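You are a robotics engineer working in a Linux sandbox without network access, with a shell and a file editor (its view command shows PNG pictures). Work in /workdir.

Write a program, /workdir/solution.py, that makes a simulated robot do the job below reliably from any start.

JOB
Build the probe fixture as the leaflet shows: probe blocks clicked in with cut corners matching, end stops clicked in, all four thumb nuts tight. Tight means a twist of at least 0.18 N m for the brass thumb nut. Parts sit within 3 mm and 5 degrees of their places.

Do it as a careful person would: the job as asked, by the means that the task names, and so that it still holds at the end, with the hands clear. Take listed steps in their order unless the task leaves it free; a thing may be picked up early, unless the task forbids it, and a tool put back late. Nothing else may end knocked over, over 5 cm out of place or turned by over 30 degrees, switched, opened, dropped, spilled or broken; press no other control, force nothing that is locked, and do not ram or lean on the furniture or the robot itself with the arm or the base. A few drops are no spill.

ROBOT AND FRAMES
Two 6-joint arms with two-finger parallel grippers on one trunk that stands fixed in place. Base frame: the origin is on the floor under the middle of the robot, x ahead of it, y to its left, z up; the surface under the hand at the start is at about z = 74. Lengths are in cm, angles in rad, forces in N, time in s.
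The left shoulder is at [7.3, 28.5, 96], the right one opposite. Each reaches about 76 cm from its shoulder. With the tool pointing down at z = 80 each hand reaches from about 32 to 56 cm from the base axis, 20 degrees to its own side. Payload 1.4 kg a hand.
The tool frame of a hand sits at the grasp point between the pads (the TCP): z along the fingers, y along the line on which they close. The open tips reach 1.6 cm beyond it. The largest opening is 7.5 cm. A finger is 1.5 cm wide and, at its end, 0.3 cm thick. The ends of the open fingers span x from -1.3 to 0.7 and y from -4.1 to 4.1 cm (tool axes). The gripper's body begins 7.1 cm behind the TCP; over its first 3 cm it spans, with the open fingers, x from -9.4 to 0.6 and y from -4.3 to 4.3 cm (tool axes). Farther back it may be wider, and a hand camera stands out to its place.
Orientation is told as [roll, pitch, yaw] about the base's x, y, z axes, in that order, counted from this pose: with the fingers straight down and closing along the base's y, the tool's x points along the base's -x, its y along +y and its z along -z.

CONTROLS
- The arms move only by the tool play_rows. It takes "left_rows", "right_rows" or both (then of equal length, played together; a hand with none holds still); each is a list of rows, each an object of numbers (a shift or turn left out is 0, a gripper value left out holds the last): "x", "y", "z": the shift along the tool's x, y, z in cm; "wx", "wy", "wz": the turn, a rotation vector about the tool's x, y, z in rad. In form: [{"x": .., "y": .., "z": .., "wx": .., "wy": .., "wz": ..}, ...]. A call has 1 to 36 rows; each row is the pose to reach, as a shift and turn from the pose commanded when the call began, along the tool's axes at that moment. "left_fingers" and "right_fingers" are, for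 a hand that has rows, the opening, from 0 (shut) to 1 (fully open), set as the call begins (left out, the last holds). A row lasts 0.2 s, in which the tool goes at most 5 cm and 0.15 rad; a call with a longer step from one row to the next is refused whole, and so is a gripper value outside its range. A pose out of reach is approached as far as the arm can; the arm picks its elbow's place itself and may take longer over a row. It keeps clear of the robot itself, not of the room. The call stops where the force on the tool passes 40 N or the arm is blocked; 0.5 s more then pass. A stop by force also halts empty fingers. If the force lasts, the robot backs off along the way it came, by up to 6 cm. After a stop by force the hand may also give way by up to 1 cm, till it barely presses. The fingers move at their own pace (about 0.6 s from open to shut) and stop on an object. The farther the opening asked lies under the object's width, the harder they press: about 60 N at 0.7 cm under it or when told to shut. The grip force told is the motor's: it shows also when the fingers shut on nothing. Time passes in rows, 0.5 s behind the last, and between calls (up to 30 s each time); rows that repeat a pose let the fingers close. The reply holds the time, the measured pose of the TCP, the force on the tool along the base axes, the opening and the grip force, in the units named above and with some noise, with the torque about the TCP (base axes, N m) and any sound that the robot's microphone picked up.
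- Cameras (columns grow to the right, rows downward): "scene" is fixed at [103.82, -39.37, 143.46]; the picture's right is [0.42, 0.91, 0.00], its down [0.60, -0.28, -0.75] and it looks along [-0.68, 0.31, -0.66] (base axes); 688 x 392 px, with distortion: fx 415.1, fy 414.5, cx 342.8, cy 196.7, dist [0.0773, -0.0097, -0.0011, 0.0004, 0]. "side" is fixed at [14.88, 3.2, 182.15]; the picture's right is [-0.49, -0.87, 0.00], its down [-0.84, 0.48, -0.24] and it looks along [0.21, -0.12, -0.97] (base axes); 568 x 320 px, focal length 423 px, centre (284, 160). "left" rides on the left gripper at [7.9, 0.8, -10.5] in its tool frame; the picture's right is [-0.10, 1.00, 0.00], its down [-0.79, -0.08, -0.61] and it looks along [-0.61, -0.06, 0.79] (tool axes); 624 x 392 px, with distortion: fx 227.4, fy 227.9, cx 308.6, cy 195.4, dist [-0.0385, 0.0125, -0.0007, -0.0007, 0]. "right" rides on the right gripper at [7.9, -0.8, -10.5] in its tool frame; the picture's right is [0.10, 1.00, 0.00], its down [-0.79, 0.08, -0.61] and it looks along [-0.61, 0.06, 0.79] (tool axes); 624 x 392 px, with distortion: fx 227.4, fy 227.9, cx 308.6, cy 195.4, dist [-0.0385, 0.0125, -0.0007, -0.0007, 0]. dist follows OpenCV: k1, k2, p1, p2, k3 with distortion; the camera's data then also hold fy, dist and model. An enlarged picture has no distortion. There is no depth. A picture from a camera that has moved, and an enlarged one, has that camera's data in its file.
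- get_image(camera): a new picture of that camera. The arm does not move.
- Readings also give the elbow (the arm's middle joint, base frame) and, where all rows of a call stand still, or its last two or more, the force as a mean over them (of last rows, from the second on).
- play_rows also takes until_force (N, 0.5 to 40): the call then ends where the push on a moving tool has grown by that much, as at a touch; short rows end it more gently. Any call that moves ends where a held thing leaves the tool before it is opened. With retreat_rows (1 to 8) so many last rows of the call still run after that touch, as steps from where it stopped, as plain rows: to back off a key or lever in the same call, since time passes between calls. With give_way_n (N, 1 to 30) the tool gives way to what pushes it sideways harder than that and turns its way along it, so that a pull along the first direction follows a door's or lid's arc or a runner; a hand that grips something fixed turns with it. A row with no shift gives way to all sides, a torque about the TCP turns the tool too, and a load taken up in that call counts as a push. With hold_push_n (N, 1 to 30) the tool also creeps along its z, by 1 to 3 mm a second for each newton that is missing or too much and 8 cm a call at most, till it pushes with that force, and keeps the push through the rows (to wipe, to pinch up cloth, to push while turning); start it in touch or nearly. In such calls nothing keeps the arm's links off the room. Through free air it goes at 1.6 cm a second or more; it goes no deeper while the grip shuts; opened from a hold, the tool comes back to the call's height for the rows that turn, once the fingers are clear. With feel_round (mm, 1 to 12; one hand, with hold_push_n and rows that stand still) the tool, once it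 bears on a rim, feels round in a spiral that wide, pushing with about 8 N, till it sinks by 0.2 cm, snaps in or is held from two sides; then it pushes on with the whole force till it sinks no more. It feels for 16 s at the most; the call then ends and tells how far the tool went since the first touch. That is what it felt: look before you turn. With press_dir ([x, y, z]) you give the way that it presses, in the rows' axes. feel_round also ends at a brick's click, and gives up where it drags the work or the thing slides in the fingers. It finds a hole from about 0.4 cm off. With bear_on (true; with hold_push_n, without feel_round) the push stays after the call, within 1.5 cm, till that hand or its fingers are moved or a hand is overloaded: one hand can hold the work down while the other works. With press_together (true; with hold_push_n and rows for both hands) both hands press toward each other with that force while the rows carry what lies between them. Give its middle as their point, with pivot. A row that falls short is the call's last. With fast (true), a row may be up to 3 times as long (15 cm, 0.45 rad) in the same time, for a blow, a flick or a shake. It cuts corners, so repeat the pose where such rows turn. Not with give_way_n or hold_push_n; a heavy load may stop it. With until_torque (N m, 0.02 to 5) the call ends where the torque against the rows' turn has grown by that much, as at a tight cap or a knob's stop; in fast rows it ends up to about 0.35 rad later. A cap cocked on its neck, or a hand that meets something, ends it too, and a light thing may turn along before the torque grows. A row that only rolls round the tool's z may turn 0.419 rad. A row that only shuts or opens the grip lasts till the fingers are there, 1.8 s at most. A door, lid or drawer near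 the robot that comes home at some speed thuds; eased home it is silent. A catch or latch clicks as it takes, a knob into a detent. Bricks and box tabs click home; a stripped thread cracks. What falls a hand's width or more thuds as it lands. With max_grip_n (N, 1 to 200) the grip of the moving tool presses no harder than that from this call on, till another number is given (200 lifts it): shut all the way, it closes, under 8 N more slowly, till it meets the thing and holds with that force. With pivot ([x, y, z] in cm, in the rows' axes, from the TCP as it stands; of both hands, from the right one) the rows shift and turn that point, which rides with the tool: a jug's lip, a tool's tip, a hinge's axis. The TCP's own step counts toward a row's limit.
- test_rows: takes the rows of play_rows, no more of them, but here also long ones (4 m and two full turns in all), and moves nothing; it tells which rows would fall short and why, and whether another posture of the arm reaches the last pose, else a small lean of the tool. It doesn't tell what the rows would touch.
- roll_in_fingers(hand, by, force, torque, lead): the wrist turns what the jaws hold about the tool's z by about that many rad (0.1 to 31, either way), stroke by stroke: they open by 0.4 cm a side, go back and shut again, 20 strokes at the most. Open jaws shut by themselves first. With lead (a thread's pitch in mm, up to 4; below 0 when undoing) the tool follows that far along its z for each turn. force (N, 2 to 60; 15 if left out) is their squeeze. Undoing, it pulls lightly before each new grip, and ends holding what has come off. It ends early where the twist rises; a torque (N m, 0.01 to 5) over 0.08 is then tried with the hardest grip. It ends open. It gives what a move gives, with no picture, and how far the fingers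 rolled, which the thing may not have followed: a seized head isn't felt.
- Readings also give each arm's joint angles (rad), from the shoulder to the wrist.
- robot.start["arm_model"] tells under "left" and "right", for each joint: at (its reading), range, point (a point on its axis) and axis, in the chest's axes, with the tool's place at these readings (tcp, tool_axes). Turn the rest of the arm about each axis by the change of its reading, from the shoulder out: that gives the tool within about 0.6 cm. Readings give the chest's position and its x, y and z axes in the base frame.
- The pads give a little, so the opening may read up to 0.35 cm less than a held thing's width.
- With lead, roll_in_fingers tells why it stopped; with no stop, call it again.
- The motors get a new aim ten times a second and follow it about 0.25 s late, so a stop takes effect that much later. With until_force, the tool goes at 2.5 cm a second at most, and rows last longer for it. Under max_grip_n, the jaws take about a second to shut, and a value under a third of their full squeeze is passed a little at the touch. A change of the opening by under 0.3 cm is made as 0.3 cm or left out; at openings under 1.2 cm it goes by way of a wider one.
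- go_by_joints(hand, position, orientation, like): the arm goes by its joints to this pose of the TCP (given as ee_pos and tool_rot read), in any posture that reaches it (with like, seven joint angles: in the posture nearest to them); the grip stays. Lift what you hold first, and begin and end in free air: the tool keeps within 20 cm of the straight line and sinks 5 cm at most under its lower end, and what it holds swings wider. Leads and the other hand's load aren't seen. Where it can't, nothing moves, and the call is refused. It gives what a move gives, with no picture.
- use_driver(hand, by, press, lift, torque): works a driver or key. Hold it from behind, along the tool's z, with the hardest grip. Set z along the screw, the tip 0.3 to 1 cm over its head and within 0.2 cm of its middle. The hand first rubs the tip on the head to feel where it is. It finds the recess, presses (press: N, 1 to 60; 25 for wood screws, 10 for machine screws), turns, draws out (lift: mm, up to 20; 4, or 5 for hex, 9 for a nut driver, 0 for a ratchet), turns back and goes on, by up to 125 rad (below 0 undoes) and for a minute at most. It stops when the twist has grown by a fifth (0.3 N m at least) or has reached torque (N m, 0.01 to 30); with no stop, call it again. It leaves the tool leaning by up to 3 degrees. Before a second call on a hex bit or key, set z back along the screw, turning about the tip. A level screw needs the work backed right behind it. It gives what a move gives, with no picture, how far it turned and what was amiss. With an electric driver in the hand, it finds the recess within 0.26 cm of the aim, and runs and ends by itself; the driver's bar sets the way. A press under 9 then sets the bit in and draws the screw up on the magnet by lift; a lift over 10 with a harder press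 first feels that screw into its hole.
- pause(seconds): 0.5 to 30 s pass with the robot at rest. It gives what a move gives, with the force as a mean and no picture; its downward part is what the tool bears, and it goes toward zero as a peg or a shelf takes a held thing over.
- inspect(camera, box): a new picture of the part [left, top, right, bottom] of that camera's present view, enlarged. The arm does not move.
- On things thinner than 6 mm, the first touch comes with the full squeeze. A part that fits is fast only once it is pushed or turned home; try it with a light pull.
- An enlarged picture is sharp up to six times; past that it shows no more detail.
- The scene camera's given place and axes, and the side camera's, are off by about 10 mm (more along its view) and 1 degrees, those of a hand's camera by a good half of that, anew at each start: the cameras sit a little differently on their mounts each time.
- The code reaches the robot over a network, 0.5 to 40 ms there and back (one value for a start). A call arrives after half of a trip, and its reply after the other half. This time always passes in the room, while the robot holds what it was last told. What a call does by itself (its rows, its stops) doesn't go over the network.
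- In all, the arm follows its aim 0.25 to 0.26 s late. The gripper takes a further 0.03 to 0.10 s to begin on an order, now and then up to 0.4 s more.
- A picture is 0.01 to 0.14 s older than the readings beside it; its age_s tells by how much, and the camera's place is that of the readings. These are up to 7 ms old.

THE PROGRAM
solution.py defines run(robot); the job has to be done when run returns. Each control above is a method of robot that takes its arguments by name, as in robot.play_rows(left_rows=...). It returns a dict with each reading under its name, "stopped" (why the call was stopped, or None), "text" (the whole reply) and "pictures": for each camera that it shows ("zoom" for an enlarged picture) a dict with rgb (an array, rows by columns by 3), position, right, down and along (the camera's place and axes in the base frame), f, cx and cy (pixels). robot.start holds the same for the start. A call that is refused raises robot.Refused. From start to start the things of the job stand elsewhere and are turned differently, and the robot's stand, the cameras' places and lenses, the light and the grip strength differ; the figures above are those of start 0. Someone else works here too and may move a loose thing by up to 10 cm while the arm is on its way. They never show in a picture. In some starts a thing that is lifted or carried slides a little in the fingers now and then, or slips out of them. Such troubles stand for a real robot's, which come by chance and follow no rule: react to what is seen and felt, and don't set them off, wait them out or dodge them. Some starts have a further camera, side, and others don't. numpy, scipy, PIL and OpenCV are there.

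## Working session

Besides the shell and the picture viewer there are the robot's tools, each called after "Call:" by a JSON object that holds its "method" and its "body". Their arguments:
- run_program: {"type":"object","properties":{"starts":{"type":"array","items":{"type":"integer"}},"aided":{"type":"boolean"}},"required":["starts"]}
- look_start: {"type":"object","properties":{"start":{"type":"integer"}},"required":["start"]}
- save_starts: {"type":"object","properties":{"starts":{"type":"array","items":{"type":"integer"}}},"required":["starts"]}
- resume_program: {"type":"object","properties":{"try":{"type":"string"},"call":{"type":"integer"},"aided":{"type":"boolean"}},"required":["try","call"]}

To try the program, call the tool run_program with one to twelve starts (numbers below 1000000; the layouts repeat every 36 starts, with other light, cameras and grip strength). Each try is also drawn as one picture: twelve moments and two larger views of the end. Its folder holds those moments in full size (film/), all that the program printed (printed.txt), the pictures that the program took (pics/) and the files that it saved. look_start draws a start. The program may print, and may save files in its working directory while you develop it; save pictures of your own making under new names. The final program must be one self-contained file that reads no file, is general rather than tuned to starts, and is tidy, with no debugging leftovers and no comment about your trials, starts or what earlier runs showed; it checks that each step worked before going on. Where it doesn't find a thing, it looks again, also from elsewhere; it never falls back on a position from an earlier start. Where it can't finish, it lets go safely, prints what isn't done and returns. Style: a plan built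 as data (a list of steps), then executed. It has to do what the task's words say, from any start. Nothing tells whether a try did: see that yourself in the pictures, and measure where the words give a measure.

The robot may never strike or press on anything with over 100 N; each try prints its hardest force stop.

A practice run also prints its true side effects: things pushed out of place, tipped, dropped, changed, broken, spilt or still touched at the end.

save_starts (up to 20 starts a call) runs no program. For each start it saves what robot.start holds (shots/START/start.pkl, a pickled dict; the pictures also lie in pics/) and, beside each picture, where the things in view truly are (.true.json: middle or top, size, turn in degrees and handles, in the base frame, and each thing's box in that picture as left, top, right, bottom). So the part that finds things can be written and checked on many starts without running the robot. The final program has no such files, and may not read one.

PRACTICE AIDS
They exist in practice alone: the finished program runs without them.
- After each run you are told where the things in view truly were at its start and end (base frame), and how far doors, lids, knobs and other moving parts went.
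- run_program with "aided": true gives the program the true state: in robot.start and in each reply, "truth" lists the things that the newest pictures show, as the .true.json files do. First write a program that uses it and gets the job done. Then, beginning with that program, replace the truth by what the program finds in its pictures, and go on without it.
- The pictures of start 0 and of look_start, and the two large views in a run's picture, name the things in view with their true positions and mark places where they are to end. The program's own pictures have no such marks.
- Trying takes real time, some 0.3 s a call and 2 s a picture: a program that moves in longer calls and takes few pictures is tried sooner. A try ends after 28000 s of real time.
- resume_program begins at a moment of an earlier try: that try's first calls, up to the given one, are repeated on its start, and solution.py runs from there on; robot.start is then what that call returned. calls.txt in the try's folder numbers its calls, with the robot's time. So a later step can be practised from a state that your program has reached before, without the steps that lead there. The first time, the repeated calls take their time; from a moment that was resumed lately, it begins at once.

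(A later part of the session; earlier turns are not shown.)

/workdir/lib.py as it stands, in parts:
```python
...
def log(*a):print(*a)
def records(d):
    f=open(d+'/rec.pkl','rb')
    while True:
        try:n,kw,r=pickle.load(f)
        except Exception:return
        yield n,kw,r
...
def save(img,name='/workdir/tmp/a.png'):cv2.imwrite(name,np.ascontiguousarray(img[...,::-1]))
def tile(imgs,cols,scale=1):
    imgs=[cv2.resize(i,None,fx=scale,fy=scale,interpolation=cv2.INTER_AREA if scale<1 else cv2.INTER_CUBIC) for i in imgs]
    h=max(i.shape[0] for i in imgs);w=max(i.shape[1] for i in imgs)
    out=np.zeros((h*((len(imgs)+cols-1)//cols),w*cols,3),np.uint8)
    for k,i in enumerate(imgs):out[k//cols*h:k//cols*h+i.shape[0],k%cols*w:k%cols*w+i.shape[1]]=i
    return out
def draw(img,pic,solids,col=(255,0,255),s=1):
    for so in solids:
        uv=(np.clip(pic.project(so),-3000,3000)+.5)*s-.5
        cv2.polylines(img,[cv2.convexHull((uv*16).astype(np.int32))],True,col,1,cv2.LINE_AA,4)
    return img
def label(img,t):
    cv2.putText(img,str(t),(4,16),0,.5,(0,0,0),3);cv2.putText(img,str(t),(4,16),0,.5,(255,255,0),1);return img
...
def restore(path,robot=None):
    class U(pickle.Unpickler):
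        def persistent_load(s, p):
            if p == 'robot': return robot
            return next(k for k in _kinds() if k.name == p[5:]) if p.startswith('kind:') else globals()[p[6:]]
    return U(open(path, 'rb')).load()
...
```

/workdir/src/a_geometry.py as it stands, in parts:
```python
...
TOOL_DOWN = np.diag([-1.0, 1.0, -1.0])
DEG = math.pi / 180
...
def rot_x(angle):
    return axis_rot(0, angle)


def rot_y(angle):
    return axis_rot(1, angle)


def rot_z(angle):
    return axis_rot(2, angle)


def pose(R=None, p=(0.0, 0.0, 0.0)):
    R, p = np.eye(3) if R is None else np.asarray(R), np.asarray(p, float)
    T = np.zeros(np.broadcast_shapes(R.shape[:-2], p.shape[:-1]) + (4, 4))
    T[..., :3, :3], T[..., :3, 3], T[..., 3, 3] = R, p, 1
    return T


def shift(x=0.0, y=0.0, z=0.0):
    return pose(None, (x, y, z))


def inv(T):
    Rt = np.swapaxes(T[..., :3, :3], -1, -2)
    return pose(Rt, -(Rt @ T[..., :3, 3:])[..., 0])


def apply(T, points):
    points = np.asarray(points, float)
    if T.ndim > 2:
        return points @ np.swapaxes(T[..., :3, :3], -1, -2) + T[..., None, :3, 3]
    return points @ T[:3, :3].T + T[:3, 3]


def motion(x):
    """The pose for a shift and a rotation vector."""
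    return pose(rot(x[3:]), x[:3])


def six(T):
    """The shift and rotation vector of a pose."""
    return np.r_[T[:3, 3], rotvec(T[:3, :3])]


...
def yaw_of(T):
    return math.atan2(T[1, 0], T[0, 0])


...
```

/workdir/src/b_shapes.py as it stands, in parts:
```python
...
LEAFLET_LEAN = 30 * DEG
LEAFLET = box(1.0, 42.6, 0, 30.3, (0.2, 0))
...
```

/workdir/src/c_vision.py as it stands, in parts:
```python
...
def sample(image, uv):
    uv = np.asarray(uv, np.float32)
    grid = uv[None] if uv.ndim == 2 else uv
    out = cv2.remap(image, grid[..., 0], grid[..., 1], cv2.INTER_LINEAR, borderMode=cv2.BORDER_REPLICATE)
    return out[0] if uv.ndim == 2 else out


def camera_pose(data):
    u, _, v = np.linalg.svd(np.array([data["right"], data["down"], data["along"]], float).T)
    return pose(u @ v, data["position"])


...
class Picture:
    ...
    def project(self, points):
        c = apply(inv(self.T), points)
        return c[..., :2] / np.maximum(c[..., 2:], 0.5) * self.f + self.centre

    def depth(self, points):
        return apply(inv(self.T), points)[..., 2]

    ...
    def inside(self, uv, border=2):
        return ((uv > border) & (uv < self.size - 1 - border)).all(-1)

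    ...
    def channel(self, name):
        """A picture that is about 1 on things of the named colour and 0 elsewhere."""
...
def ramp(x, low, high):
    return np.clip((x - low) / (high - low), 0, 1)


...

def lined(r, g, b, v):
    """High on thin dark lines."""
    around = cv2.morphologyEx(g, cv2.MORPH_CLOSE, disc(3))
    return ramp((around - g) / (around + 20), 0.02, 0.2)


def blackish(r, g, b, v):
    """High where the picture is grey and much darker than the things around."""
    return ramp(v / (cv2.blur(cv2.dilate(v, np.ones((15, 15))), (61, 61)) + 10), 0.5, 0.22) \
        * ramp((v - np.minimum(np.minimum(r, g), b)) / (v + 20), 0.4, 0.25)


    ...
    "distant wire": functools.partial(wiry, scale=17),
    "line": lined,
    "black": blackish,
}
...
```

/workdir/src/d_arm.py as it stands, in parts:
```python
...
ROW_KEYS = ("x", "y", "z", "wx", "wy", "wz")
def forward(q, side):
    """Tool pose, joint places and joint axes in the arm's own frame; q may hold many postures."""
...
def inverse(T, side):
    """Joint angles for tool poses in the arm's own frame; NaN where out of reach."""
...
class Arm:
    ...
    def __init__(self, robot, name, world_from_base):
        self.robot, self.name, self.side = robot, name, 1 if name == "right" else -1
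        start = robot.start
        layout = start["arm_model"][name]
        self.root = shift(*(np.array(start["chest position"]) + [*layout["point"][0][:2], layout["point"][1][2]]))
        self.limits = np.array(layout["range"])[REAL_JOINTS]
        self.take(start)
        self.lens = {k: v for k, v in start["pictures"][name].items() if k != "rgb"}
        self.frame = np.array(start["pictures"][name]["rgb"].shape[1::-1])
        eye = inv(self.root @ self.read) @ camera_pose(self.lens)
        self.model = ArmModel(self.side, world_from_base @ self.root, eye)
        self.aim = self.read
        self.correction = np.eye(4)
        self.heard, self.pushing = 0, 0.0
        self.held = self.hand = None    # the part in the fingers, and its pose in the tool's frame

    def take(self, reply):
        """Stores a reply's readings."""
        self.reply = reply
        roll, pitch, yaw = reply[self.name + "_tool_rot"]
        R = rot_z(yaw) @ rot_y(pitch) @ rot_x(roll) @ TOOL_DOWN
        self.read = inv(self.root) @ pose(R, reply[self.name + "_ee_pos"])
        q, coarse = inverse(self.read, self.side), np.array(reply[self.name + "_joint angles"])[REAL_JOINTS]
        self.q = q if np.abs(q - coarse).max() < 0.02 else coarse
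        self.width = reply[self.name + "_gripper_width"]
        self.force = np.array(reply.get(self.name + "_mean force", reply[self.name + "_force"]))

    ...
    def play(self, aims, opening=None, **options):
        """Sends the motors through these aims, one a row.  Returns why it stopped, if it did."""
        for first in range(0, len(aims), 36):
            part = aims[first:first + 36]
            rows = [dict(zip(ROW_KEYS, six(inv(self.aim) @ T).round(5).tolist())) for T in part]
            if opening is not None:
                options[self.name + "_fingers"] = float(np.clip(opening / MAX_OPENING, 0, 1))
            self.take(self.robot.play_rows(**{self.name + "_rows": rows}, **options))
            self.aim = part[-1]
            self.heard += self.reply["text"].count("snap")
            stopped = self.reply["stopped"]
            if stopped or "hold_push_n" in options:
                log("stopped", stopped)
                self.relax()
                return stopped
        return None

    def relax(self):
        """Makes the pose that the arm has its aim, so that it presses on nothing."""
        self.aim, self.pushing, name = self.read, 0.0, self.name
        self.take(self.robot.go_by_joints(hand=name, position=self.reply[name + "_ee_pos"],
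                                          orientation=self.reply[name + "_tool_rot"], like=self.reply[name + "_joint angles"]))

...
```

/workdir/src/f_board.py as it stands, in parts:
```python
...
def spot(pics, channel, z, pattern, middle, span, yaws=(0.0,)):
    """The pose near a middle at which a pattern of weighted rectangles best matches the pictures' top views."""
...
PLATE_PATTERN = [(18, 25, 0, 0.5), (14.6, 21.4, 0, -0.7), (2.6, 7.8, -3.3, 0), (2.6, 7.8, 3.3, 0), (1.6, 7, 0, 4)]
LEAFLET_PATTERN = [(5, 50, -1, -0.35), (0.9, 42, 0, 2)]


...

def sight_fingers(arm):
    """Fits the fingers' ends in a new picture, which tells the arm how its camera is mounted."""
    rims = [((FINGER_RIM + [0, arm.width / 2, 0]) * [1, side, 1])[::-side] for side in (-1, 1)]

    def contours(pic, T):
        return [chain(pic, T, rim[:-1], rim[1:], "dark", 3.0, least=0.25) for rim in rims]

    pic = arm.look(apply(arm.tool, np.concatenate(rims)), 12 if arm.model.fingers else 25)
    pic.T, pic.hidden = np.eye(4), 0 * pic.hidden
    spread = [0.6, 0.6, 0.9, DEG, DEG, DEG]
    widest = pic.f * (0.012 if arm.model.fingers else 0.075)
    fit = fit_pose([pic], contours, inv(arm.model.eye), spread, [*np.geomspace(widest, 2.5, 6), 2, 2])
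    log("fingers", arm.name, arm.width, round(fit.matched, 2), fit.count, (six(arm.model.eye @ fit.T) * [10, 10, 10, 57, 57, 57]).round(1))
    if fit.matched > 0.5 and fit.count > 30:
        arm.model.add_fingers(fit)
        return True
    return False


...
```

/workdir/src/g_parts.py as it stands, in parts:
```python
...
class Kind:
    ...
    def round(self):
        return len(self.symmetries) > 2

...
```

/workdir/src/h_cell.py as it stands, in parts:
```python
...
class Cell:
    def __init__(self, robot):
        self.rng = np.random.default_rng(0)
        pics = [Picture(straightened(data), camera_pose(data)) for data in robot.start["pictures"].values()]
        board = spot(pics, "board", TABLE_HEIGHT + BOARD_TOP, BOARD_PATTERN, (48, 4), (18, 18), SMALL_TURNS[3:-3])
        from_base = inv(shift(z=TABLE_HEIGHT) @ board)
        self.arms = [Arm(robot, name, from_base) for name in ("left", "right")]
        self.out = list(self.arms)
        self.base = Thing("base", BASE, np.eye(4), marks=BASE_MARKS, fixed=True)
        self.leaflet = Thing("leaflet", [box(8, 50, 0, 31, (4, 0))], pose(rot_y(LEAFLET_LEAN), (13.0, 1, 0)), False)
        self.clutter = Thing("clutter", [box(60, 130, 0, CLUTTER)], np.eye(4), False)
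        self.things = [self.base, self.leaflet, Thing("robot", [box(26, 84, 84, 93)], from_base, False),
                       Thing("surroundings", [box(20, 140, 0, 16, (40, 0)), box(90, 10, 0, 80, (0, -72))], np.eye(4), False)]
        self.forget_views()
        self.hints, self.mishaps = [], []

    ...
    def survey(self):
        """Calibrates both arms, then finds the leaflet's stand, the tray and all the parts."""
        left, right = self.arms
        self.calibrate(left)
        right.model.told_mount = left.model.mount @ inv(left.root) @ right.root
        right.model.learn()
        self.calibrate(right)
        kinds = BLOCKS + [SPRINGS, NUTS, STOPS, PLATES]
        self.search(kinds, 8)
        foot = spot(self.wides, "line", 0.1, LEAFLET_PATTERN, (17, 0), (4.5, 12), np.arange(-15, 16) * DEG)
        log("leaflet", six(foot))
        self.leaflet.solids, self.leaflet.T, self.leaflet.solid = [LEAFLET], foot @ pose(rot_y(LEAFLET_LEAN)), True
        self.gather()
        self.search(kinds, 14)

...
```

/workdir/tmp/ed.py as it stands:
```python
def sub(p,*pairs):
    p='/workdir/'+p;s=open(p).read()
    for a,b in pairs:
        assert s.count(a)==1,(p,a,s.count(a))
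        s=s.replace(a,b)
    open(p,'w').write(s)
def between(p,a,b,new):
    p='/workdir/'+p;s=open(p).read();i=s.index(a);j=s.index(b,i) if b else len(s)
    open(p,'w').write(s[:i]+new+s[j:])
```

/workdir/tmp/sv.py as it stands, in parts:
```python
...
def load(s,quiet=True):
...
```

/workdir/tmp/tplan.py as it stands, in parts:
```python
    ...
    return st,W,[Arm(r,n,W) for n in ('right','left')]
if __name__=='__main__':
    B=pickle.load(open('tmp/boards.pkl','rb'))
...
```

View /workdir/tmp/a.png

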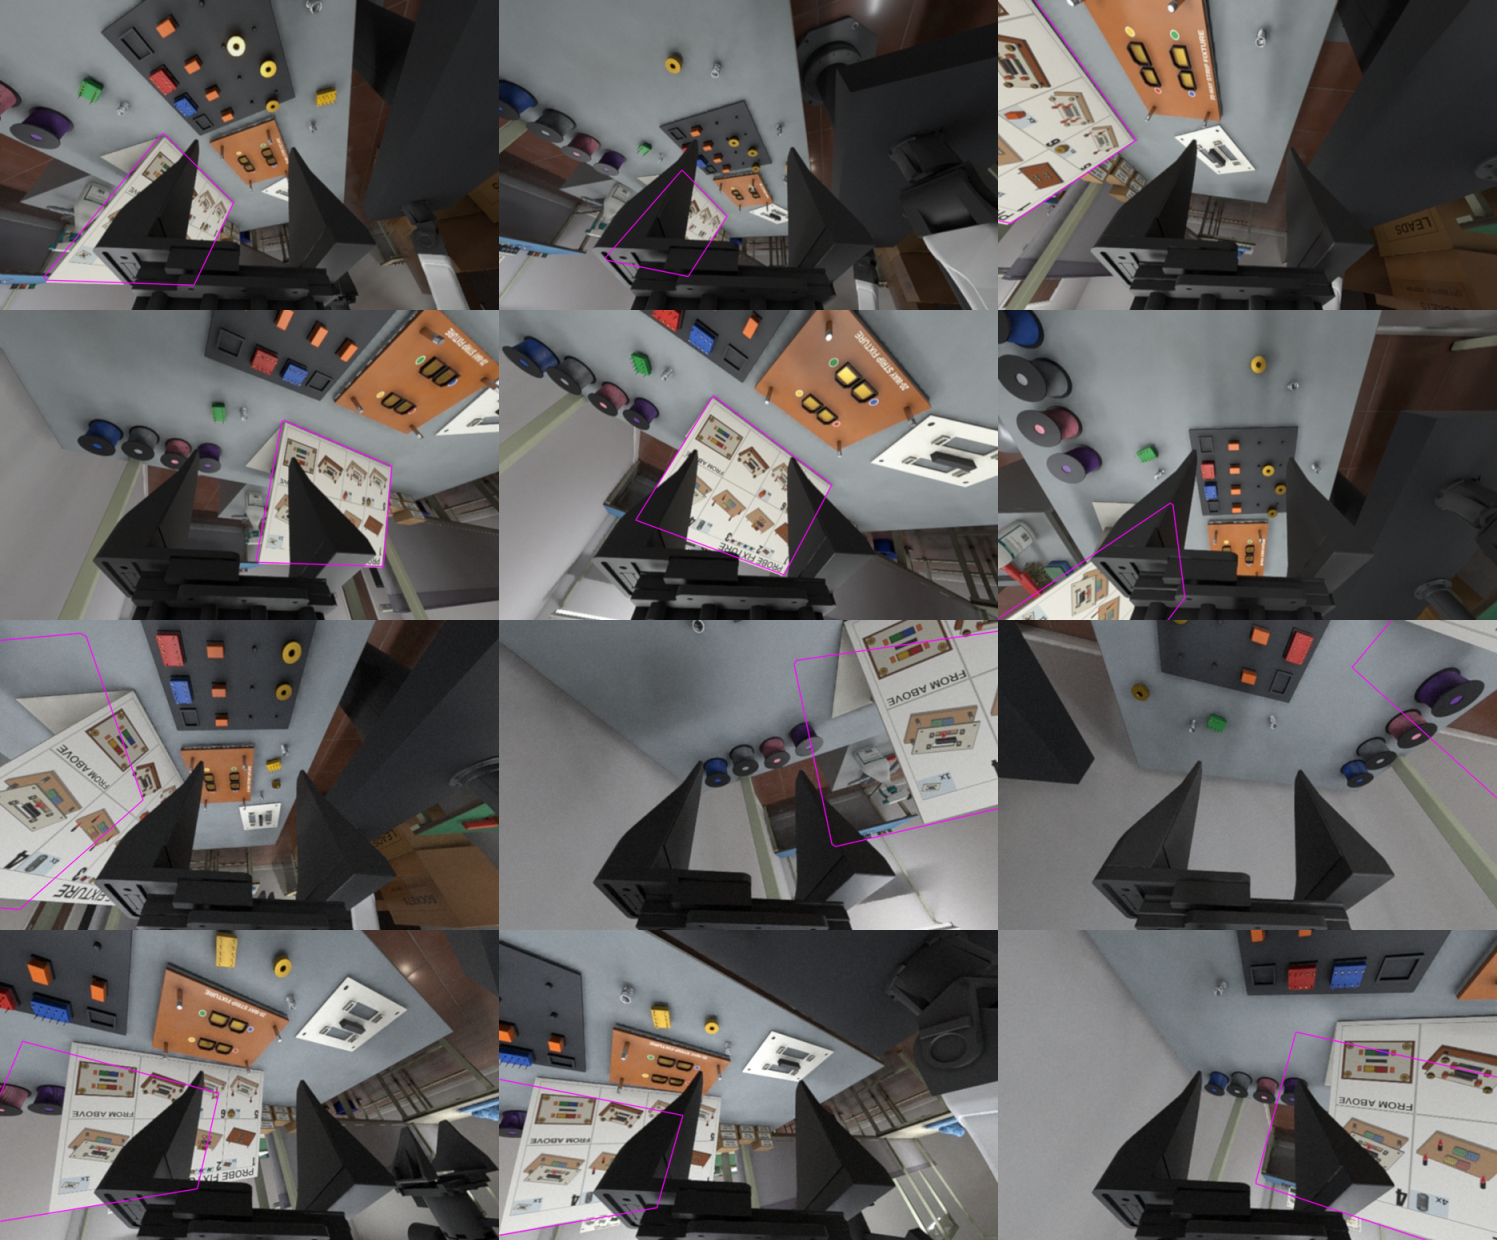

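```bash
cd /workdir && cat tmp/sv.py && cat > tmp/t.py <<'E'
exec(open('/workdir/tmp/sv.py').read())
import time
def find_leaflet(pics):
    wide, high = np.ptp(LEAFLET, axis=0)[1:]
    t = np.linspace(0.03, 0.97, 12)
    rim = np.r_[np.c_[0*t, (t - 0.5) * wide, 0 * t], np.c_[0*t, 0 * t + wide / 2, t * high], np.c_[0*t, 0 * t - wide / 2, t * high]] - [0.3,0,0]
    inward = np.repeat([[0, 0, 1], [0, -1, 0], [0, 1, 0]], len(t), 0)
    best, steps = np.array([15.0, 0.0, 0.0]), np.array([0.8, 1.0, 2 * DEG])
    for n, gap in ((7, 0.9), (3, 0.4)):
        grid = best + steps * np.array(list(itertools.product(range(-n, n + 1), repeat=3)))
        T = pose(rot_z(grid[:, 2]) @ rot_y(LEAFLET_LEAN), grid * [1, 1, 0])
        ins, out = apply(T, rim + gap * inward), apply(T, rim - gap * inward)
        score = 0
        for pic in pics:
            a, b = pic.project(ins), pic.project(out)
            seen = pic.inside(a) & pic.inside(b) & (pic.depth(ins) > 4) & (sample(pic.hidden, a) + sample(pic.hidden, b) == 0)
            ca, cb = sample(pic.channel("rgb"), a), sample(pic.channel("rgb"), b)
            paper = ramp(ca.min(-1) / np.percentile(pic.rgb[::8, ::8].min(-1), 97), 0.55, 0.8)
            score = score + (seen * (paper * ramp((ca - cb).max(-1), 3, 25) - 0.25)).sum(1)
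        best, steps = grid[score.argmax()], steps / 3
        print(best * [1, 1, 57.3], score.max(), np.sort(score)[-50])
    return T[score.argmax()]
ims=[]
for s in (0,18,7,21,16,22,10,26,35,4,25):
    if s in (0,18): wides=restore(f'runs/024_start{s}/snap_0.pkl').wides
    else: wides=load(s)[1]
    print(s,len(wides));t0=time.time()
    T=find_leaflet(wides);print(round(time.time()-t0,1))
    p=max(wides,key=lambda p:p.inside(p.project(apply(T,LEAFLET))).sum()-p.hidden.mean())
    im=p.rgb.copy();draw(im,p,[apply(T,LEAFLET)]);ims.append(label(im,s))
save(tile(ims,3,0.8))
E
rm -f tmp/a.png; OMP_NUM_THREADS=1 python3 tmp/t.py
```

```text
exec(open('/workdir/lib.py').read())
import time
STARTS=[7,21,16,22,10,26,35,4,25]
def load(s,quiet=True):
    global log
    d=glob.glob(f'/workdir/runs/02[23]_start{s}')[0]
    cell,views,truth=restore(d+'/snap_survey.pkl')
    arms={a.name:a for a in cell.arms}
    out=[];_l=log
    if quiet: log=lambda *a:None
    for name,q,w,n in views:
        w,n=unpack(w),unpack(n);a=arms[name];rel=inv(w.T)@n.T
        w.T=a.model.tool(q)@a.model.eye
        fit=locate(a,q,w,[cell.base],[cell.base])
        out.append([a,q,w,n,rel,fit])
    for a,q,w,n,rel,fit in out:
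        if fit is None:w.T=a.model.tool(q)@a.model.eye
        n.T=w.T@rel
    log=_l
    M=arms['right'].model.mount@inv(arms['right'].root)
    return cell,[o[2] for o in out],[o[3] for o in out],[(t['name'],apply(M,np.array(t['centre'],float))) for t in truth]
def mosaic(pics,z,cell=.2):
    xs,ys=np.arange(-26,34,cell),np.arange(-62,56,cell)
    acc=np.zeros((len(xs),len(ys),3));cnt=np.zeros((len(xs),len(ys),1))
    for p in pics:
        v,seen=top_view(p,'rgb',z,xs,ys);acc+=v*seen[...,None];cnt+=seen[...,None]
    return (acc/np.maximum(cnt,1)).astype(np.uint8),lambda P:np.c_[(P[:,1]-ys[0])/cell,(P[:,0]-xs[0])/cell]
0 16
[18.2  4.  -4. ] 177.26314352957445 84.63796485201073
[18.73  4.   -4.67] 160.84519525724036 102.35178336910641
0.5
18 16
[11.8 -3.   4. ] 141.62846230374942 74.576704334424
[11.8  -2.67  2.67] 124.77195634643975 79.49603559553235
0.4
7 16
[17.4 -1.   2. ] 139.09367673583003 71.83419268591985
[17.13 -1.33  1.33] 126.32471124320503 94.96132610802371
0.4
21 16
[17.4 -3.   2. ] 174.90736954187338 79.8282272669126
[17.4  -3.33  2.  ] 155.5994287636731 116.75947158395064
0.4
16 16
[16.6 -2.  -4. ] 84.00460194529272 36.789321321805616
[16.07 -2.33 -4.  ] 49.18338419875251 30.890222286969177
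0.4
22 16
[15.8 -4.   4. ] 202.7350834655124 101.3797573749149
[16.33 -3.33  4.  ] 193.54806919888935 109.9678887898346
0.4
10 16
[15.  4.  0.] 163.90295677737984 87.17376792753582
[15.53  4.33  0.67] 157.79629805515177 89.24039339354782
0.4
26 16
[15.8 -2.   2. ] 165.74637864047838 87.73491176279538
[15.8  -1.33  0.67] 154.4269887411605 96.75967739800949
0.4
35 16
[16.6  3.  -8. ] 126.52710520276909 64.22784666474196
[17.13  2.67 -6.  ] 107.06546312990704 82.4804624608122
0.4
4 16
[14.2 -4.   2. ] 182.05295333481672 94.82554388459234
[14.73 -3.33  1.33] 163.54571128945474 96.76842579168802
0.4
25 16
[17.4 -1.   2. ] 191.87866623146195 99.2869895129056
[18.2  -0.67  1.33] 160.3075336953951 84.92871292795903
0.4
```

View /workdir/tmp/a.png

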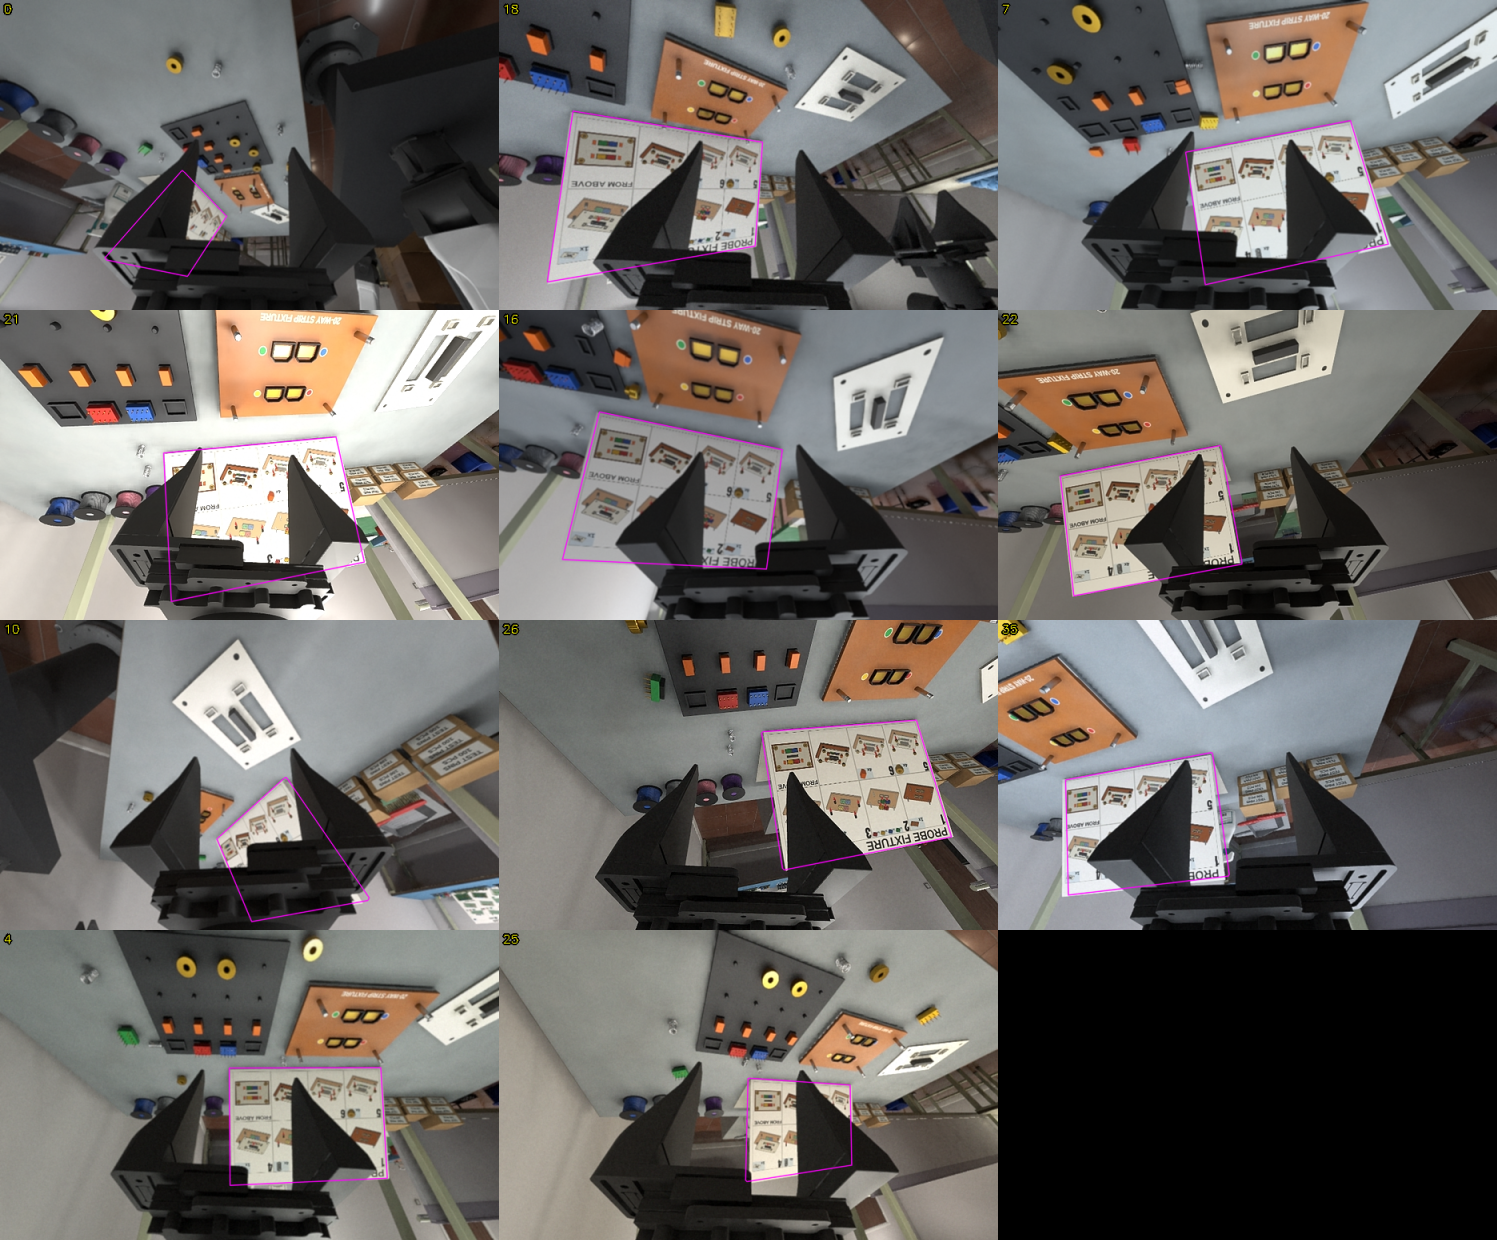

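```bash
cd /workdir && cat > tmp/e.py <<'E'
exec(open('/workdir/tmp/ed.py').read())
sub('src/f_board.py',("LEAFLET_PATTERN = [(5, 50, -1, -0.35), (0.9, 42, 0, 2)]\n",""),
("def sight_fingers(arm):",'''def find_leaflet(pics):
    """The pose at which the pictures best show the leaflet's lower and side edges as the rim of white paper."""
    wide, high = np.ptp(LEAFLET, axis=0)[1:]
    t = np.linspace(0.03, 0.97, 12)
    rim = np.concatenate([np.c_[0 * t - 0.3, y + 0 * t, z * t] for y, z in (((t - 0.5) * wide, 0), (wide / 2, high), (-wide / 2, high))])
    inward = np.repeat([[0, 0, 1], [0, -1, 0], [0, 1, 0]], len(t), 0)
    best, steps = np.array([15.0, 0.0, 0.0]), np.array([0.8, 1.0, 2 * DEG])
    for n, gap in ((8, 0.9), (3, 0.4)):
        grid = best + steps * np.array(list(itertools.product(range(-n, n + 1), repeat=3)))
        T = pose(rot_z(grid[:, 2]) @ rot_y(LEAFLET_LEAN), grid * [1, 1, 0])
        inner, outer, score = apply(T, rim + gap * inward), apply(T, rim - gap * inward), 0
        for pic in pics:
            a, b = pic.project(inner), pic.project(outer)
            seen = pic.inside(a) & pic.inside(b) & (pic.depth(inner) > 4) & (sample(pic.hidden, a) + sample(pic.hidden, b) == 0)
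            paper, beyond = sample(pic.channel("rgb"), a), sample(pic.channel("rgb"), b)
            white = ramp(paper.min(-1) / np.percentile(pic.rgb[::8, ::8].min(-1), 97), 0.45, 0.7)
            score = score + (seen * (white * ramp((paper - beyond).max(-1), 3, 25) - 0.25)).sum(1)
        best, steps = grid[score.argmax()], steps / 3
    return T[score.argmax()]


def sight_fingers(arm):'''))
between('src/c_vision.py','def lined(','def blackish(','')
sub('src/c_vision.py',('    "line": lined,\n',''))
sub('src/h_cell.py',('''        foot = spot(self.wides, "line", 0.1, LEAFLET_PATTERN, (17, 0), (4.5, 12), np.arange(-15, 16) * DEG)
        log("leaflet", six(foot))
        self.leaflet.solids, self.leaflet.T, self.leaflet.solid = [LEAFLET], foot @ pose(rot_y(LEAFLET_LEAN)), True
''','''        self.leaflet.solids, self.leaflet.T, self.leaflet.solid = [LEAFLET], find_leaflet(self.wides), True
        log("leaflet", self.leaflet.T[:3, 3], yaw_of(self.leaflet.T) / DEG)
'''),("(13.0, 1, 0)","(11.5, 0, 0)"))
E
python3 tmp/e.py; cat > tmp/t.py <<'E'
exec(open('/workdir/lib.py').read())
# replay aims: per-call joint aims vs result
def replay(d,name):
    side=1 if name=='right' else -1
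    it=records(d);_,_,st=next(it)
    lay=st['arm_model'][name];root=shift(*(np.array(st["chest position"]) + [*lay["point"][0][:2], lay["point"][1][2]]))
    def read(r):
        roll,pitch,yaw=r[name+'_tool_rot'];return inv(root)@pose(rot_z(yaw)@rot_y(pitch)@rot_x(roll)@TOOL_DOWN,r[name+'_ee_pos'])
    aim=read(st);q=inverse(aim,side)
    for n,(c,kw,r) in enumerate(it,1):
        if not isinstance(r,dict):continue
        if c=='play_rows' and name+'_rows' in kw:
            rows=[aim@motion(np.array([x.get(k,0) for k in ROW_KEYS])) for x in kw[name+'_rows']]
            a0=inverse(aim,side);aim=rows[-1];q1=inverse(read(r),side)
            yield n,len(rows),a0,inverse(aim,side),q,q1,kw,r
            q=q1
        if c=='go_by_joints' and kw['hand']==name:
            aim=read({name+'_tool_rot':kw['orientation'],name+'_ee_pos':kw['position']});q=inverse(read(r),side)
if __name__=='__main__':
  for n,k,a0,a1,q0,q1,kw,r in replay('runs/024_start18','left'):
    if 325<=n<=346 or 380<=n<=386:print(n,k,'aim-q0',(a1-q0)/DEG,'moved',(q1-q0)/DEG,'lead',(a1-q1)/DEG)
E
cp tmp/t.py tmp/rp.py; OMP_NUM_THREADS=1 python3 tmp/t.py; grep -n "FRICTION =" src/d_arm.py; cat exp/prec.py
```

```text
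325 1 aim-q0 [ 0.29 -1.25  1.72 -1.45 -0.73  0.35] moved [ 0.21 -0.49  1.17 -0.88 -0.32 -0.27] lead [ 0.07 -0.77  0.55 -0.57 -0.41  0.62]
326 1 aim-q0 [-0.23 -0.91 -0.38  0.36 -0.01  0.95] moved [-0.26 -0.14 -0.96  0.71  0.08  0.32] lead [ 0.04 -0.77  0.58 -0.34 -0.09  0.63]
327 1 aim-q0 [ 0.34 -0.76  1.33 -0.88 -0.16  0.63] moved [ 0.24  0.08  0.03 -0.2   0.01  0.08] lead [ 0.1  -0.83  1.3  -0.68 -0.17  0.54]
328 1 aim-q0 [-0.2  -0.89  1.49 -0.98 -0.29  0.21] moved [-0.14  0.09 -0.19  0.16  0.03 -0.03] lead [-0.06 -0.98  1.69 -1.14 -0.32  0.25]
329 1 aim-q0 [ 0.24 -1.1   1.68 -1.24 -0.37  0.12] moved [ 0.1  -0.24  0.77 -0.79 -0.02 -0.25] lead [ 0.14 -0.87  0.9  -0.44 -0.35  0.37]
330 1 aim-q0 [ 0.08 -0.6   0.94  0.49 -0.39  0.6 ] moved [ 0.06  0.11  0.29  0.72 -0.11  0.02] lead [ 0.02 -0.71  0.65 -0.22 -0.28  0.58]
331 3 aim-q0 [-0.22  0.71  1.32 -1.95  0.16  0.73] moved [-0.24  0.18  0.58 -0.99  0.18  0.42] lead [ 0.02  0.53  0.73 -0.97 -0.02  0.31]
332 3 aim-q0 [ 0.    0.47  0.2  -0.45  0.66  0.  ] moved [ 0.    0.09 -0.11  0.14 -0.05 -0.36] lead [ 0.    0.38  0.31 -0.59  0.7   0.36]
333 3 aim-q0 [ 0.    0.01 -0.01  0.01  0.   -0.  ] moved [-0.03  0.64 -1.48  0.92 -0.   -0.32] lead [ 0.03 -0.64  1.47 -0.92  0.    0.32]
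334 3 aim-q0 [ 0.01 -0.93 -0.96  1.28  0.01  0.29] moved [-0.04 -0.08 -1.79  1.59  0.02  0.02] lead [ 0.05 -0.85  0.84 -0.31 -0.01  0.28]
335 1 aim-q0 [ 0.38 -2.12  2.2  -0.75 -0.35  0.71] moved [ 0.22 -1.25  1.43 -0.51 -0.08  0.17] lead [ 0.15 -0.87  0.77 -0.24 -0.28  0.55]
336 3 aim-q0 [ 0.16  0.66  1.87 -1.73 -0.28  0.78] moved [-0.02  0.03  2.28 -2.   -0.08  0.25] lead [ 0.18  0.63 -0.41  0.26 -0.2   0.53]
339 1 aim-q0 [ 0.42 -0.09 -0.7  -0.38  0.65  0.73] moved [ 0.21  0.37 -0.84 -0.28  0.62  0.13] lead [ 0.21 -0.46  0.14 -0.1   0.04  0.6 ]
340 1 aim-q0 [ 0.24 -0.95  0.73  0.3  -0.5   0.65] moved [ 0.18 -0.53  0.95 -0.07 -0.13  0.23] lead [ 0.06 -0.42 -0.22  0.37 -0.38  0.43]
341 1 aim-q0 [-0.3  -0.2  -0.64  0.52 -0.48 -0.42] moved [-0.02  0.32 -0.55  0.45 -0.11 -0.4 ] lead [-0.28 -0.52 -0.09  0.06 -0.37 -0.02]
342 1 aim-q0 [-0.41 -0.8   0.32 -0.49 -0.35  0.52] moved [-0.27 -0.18  0.15 -0.41 -0.    0.15] lead [-0.14 -0.62  0.17 -0.08 -0.35  0.37]
343 1 aim-q0 [ 0.29 -0.73  0.05  0.32 -0.31  0.47] moved [ 0.25  0.07 -0.46  0.53 -0.05  0.1 ] lead [ 0.05 -0.8   0.51 -0.21 -0.26  0.37]
344 1 aim-q0 [-0.25 -0.96  0.93 -0.63  0.1   0.36] moved [-0.14 -0.1   0.2  -0.4   0.15  0.03] lead [-0.11 -0.86  0.73 -0.22 -0.06  0.33]
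345 3 aim-q0 [ 0.14  0.7   1.75 -1.54 -0.36  0.18] moved [ 0.18  0.3   0.72 -0.89 -0.12  0.03] lead [-0.04  0.4   1.03 -0.66 -0.24  0.14]
346 3 aim-q0 [ 0.01  0.47  0.2  -0.43  0.66 -0.  ] moved [-0.06  0.16 -0.28  0.26  0.02 -0.09] lead [ 0.07  0.31  0.48 -0.69  0.63  0.08]
380 1 aim-q0 [-0.45 -1.31  1.18 -0.84 -1.26 -0.58] moved [-0.31 -0.76  1.12 -0.9  -0.82 -0.71] lead [-0.14 -0.55  0.06  0.06 -0.45  0.13]
381 1 aim-q0 [-0.09  0.99 -0.87  0.99 -0.61  0.67] moved [ 0.13  0.58 -0.63  0.46 -0.22  0.21] lead [-0.22  0.41 -0.25  0.53 -0.39  0.46]
382 1 aim-q0 [-0.34  0.49 -0.28  0.85 -0.13  0.64] moved [-0.19  0.97 -1.37  1.26  0.08  0.03] lead [-0.15 -0.48  1.09 -0.41 -0.21  0.62]
383 1 aim-q0 [ 0.22 -1.35  2.04 -1.32 -0.3   0.73] moved [ 0.2   0.25 -0.81  0.38 -0.05  0.07] lead [ 0.01 -1.6   2.86 -1.7  -0.25  0.66]
384 1 aim-q0 [-0.29 -2.24  2.81 -1.98 -0.14  0.67] moved [-0.19 -0.6   0.81 -0.92 -0.05  0.07] lead [-0.1  -1.64  2.   -1.06 -0.1   0.6 ]
385 1 aim-q0 [ 0.2  -1.72  2.05 -1.1   0.3   0.57] moved [ 0.31 -0.08  0.37 -0.03  0.3   0.03] lead [-0.11 -1.63  1.68 -1.08 -0.    0.54]
386 3 aim-q0 [-0.4  -1.14  2.51 -2.36 -0.51  0.48] moved [-0.2   0.    0.63 -1.26 -0.06  0.05] lead [-0.21 -1.14  1.88 -1.09 -0.45  0.44]
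7:FRICTION = np.array([0.15, 0.33, 0.2, 0.2, 0.27, 0.27]) * DEG
import pickle
def run(robot):
    np.set_printoptions(precision=2,suppress=True,linewidth=200)
    a=Arm(robot,'right',np.eye(4));l=Arm(robot,'left',np.eye(4))
    l.play(l.rows_through([l.joints(pose(TOOL_DOWN,[28,45,100]))]))
    rng=np.random.default_rng(0);log=[];G=[]
    def rnd():
        while True:
            T=pose(rot_z(rng.uniform(-1,1.5))@rot_y(-rng.uniform(0,.6))@TOOL_DOWN,[rng.uniform(35,52),rng.uniform(-30,0),rng.uniform(84,88)])
            if a.slack(a.joints(T))>.15:return T
    for i in range(8):
        T=rnd();q0=a.q
        a.play(a.rows_through([a.joints(T)]));log.append((0,inverse(a.aim,1),q0,a.q))
        for k in range(12):
            q0=a.q;c=inverse(a.aim,1)+rng.normal(0,.25,6)*DEG
            n=1+2*(i%2)
            a.play(forward(np.linspace(inverse(a.aim,1),c,n+1)[1:],1)[0]);log.append((n,c,q0,a.q))
    pickle.dump(log,open('log.pkl','wb'))
    for i in range(4):
        T=rnd();o=[]
        for k in range(5):
            t=a.reply['t']
            a.take(robot.go_by_joints(hand='right',position=T[:3,3].tolist(),orientation=Rotation.from_matrix(T[:3,:3]@TOOL_DOWN).as_euler('xyz').tolist()))
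            E=six(inv(T)@a.root@a.read);o.append([norm(E[:3])*10,norm(E[3:])/DEG,a.reply['t']-t])
            T=T@shift(*rng.normal(0,.12,3))
        print(np.array(o).T.round(1).tolist())
```

```bash
cd /workdir && cat > tmp/t.py <<'E'
__name__='x';exec(open('/workdir/tmp/rp.py').read())
for n,k,a0,a1,q0,q1,kw,r in replay('runs/024_start18','left'):
    if 317<=n<=346 or 380<=n<=386:print(n,k,'t',r['t'],'lead',(a1-q1)/DEG,'cart',(forward(a1,-1)[0]-forward(q1,-1)[0])[:3,3]*10,'F',r['left_force'],r['left_wrist_torque'],r['stopped'], q1 if n==325 else '')
    if n==383:print(r['text'],kw)
E
OMP_NUM_THREADS=1 python3 tmp/t.py
```

```text
317 36 t 450.8 lead [ 0.01  0.04  0.31 -0.17 -0.31  0.72] cart [-0.3  -1.3  -1.18] F [-5.4, 0.0, -0.4] [0.07, -0.03, -0.03] None 
318 5 t 452.3 lead [-0.03  0.27  0.38 -0.33 -0.47  0.78] cart [-0.47 -1.39 -3.17] F [6.8, -0.2, -0.5] [0.0, 0.08, 0.01] None 
321 3 t 453.6 lead [-0.37 -0.    0.43 -0.12 -0.66  0.35] cart [-0.66  0.94 -0.84] F [-0.8, 0.2, 0.2] [0.02, 0.0, -0.03] None 
322 3 t 454.7 lead [-0.17 -0.64  1.82 -1.28 -0.51 -0.03] cart [-1.49 -0.06 -2.06] F [0.0, -0.8, 1.4] [-0.02, 0.03, -0.03] None 
325 1 t 455.5 lead [ 0.07 -0.77  0.55 -0.57 -0.41  0.62] cart [ 1.95 -2.02  3.77] F [-0.9, 0.4, -0.9] [0.02, 0.02, -0.02] None [0.03 1.1  0.87 1.32 1.4  0.99]
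326 1 t 456.2 lead [ 0.04 -0.77  0.58 -0.34 -0.09  0.63] cart [ 0.96 -0.82  3.59] F [-8.0, -0.6, 0.5] [0.0, -0.04, 0.0] None 
327 1 t 456.9 lead [ 0.1  -0.83  1.3  -0.68 -0.17  0.54] cart [-0.98 -1.44  1.37] F [0.9, -0.6, 0.5] [-0.02, -0.03, 0.03] None 
328 1 t 457.6 lead [-0.06 -0.98  1.69 -1.14 -0.32  0.25] cart [-0.54 -0.49  0.89] F [-0.4, 0.0, -0.2] [-0.04, 0.0, 0.01] None 
329 1 t 458.3 lead [ 0.14 -0.87  0.9  -0.44 -0.35  0.37] cart [-0.19 -2.24  3.42] F [2.9, 0.6, -0.4] [0.02, 0.01, -0.02] None 
330 1 t 459.0 lead [ 0.02 -0.71  0.65 -0.22 -0.28  0.58] cart [-0.   -1.16  3.19] F [-1.1, 1.4, -0.9] [0.05, -0.02, 0.01] None 
331 3 t 460.2 lead [ 0.02  0.53  0.73 -0.97 -0.02  0.31] cart [-0.87 -0.36 -7.34] F [10.2, -0.3, 2.6] [-0.02, 0.06, -0.05] None 
332 3 t 461.4 lead [ 0.    0.38  0.31 -0.59  0.7   0.36] cart [ 0.06  1.79 -5.21] F [3.5, -0.5, 1.4] [-0.01, 0.05, 0.0] None 
333 3 t 462.5 lead [ 0.03 -0.64  1.47 -0.92  0.    0.32] cart [-1.39 -0.31 -1.1 ] F [4.2, 0.3, 0.5] [-0.01, 0.04, 0.06] None 
334 3 t 463.6 lead [ 0.05 -0.85  0.84 -0.31 -0.01  0.28] cart [-0.39 -0.52  3.21] F [-6.1, 0.5, -1.3] [-0.03, -0.05, 0.01] None 
335 1 t 464.4 lead [ 0.15 -0.87  0.77 -0.24 -0.28  0.55] cart [-0.31 -2.17  3.96] F [8.9, 0.3, -0.7] [0.06, 0.07, 0.06] None 
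336 3 t 465.5 lead [ 0.18  0.63 -0.41  0.26 -0.2   0.53] cart [-0.59 -2.15 -2.82] F [-0.4, 0.4, 0.7] [0.02, 0.03, -0.03] None 
339 1 t 466.4 lead [ 0.21 -0.46  0.14 -0.1   0.04  0.6 ] cart [ 1.04 -1.85  2.88] F [6.9, 0.1, -0.2] [-0.03, 0.09, -0.01] None 
340 1 t 467.1 lead [ 0.06 -0.42 -0.22  0.37 -0.38  0.43] cart [ 0.84 -1.71  4.64] F [11.0, 0.3, -0.7] [0.02, 0.0, -0.04] None 
341 1 t 467.8 lead [-0.28 -0.52 -0.09  0.06 -0.37 -0.02] cart [1.84 1.13 4.66] F [-8.9, 0.4, 0.0] [-0.01, -0.08, 0.0] None 
342 1 t 468.5 lead [-0.14 -0.62  0.17 -0.08 -0.35  0.37] cart [ 1.52 -0.08  4.4 ] F [-7.9, 0.6, 0.8] [0.02, -0.05, 0.03] None 
343 1 t 469.2 lead [ 0.05 -0.8   0.51 -0.21 -0.26  0.37] cart [ 0.64 -1.23  4.34] F [-1.3, 0.5, 0.0] [0.02, 0.0, -0.01] None 
344 1 t 469.9 lead [-0.11 -0.86  0.73 -0.22 -0.06  0.33] cart [-0.01  0.58  3.79] F [4.2, -0.4, 0.6] [0.02, 0.04, 0.0] None 
345 3 t 471.0 lead [-0.04  0.4   1.03 -0.66 -0.24  0.14] cart [-3.17 -0.34 -6.81] F [3.6, 0.5, 4.0] [0.04, -0.04, -0.02] None 
346 3 t 472.1 lead [ 0.07  0.31  0.48 -0.69  0.63  0.08] cart [-0.43  1.19 -5.31] F [-2.2, 0.1, 1.6] [0.0, 0.01, 0.03] None 
380 1 t 497.0 lead [-0.14 -0.55  0.06  0.06 -0.45  0.13] cart [ 1.15 -0.19  4.5 ] F [5.2, 0.1, -0.3] [0.01, 0.07, 0.01] None 
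381 1 t 497.7 lead [-0.22  0.41 -0.25  0.53 -0.39  0.46] cart [-1.34  0.54 -1.28] F [7.6, -0.3, -0.5] [0.03, 0.04, -0.03] None 
382 1 t 498.4 lead [-0.15 -0.48  1.09 -0.41 -0.21  0.62] cart [-1.45  0.41 -0.22] F [7.5, -0.8, -0.6] [0.03, 0.07, 0.04] None 
383 1 t 499.1 lead [ 0.01 -1.6   2.86 -1.7  -0.25  0.66] cart [-1.83 -1.01  0.98] F [-2.7, 0.1, -0.6] [0.01, -0.04, 0.0] None 
t: 499.1
left_ee_pos: [50.76, 21.96, 81.77]
left_tool_rot: [0.023, 0.252, 0.981]
left_force: [-2.7, 0.1, -0.6]
left_wrist_torque: [0.01, -0.04, 0.0]
left_gripper_width: 1.32
left_gripper_force: 10.8
left_joint angles: [0.024, 1.131, 0.0, 0.806, 1.361, 1.372, 0.988]
left_elbow: [31.91, 29.29, 107.21]
right_ee_pos: [33.72, -43.78, 100.06]
right_tool_rot: [-0.056, -0.061, -0.405]
right_force: [0.3, -0.7, 0.2]
right_wrist_torque: [-0.02, 0.01, 0.0]
right_gripper_width: 4.3
right_gripper_force: 0.1
right_joint angles: [-0.429, 0.26, 0.0, 1.442, 1.379, 1.625, -0.024]
right_elbow: [14.0, -33.6, 121.5]
left joints allow a turn about the tool's z of: [3.142, -1.047]
chest position: [0.01, -0.03, 95.99]
chest axes: [[1.0, 0.0, 0.0], [0.0, 1.0, 0.0], [0.0, 0.0, 1.0]]
stops so far: 1 {'left_rows': [{'x': 0.2774, 'y': -0.24716, 'z': -0.19269, 'wx': 0.01105, 'wy': -0.00637, 'wz': 0.00717}]}
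384 1 t 499.9 lead [-0.1  -1.64  2.   -1.06 -0.1   0.6 ] cart [-0.35  0.25  4.63] F [5.7, -0.3, 0.2] [0.01, 0.07, 0.01] None 
385 1 t 500.6 lead [-0.11 -1.63  1.68 -1.08 -0.    0.54] cart [1.14 0.6  5.52] F [-6.2, 0.8, -0.3] [-0.06, -0.04, 0.07] None 
386 3 t 501.7 lead [-0.21 -1.14  1.88 -1.09 -0.45  0.44] cart [-0.83  0.25  1.7 ] F [0.3, 0.3, 0.2] [0.01, 0.02, -0.01] None 
```

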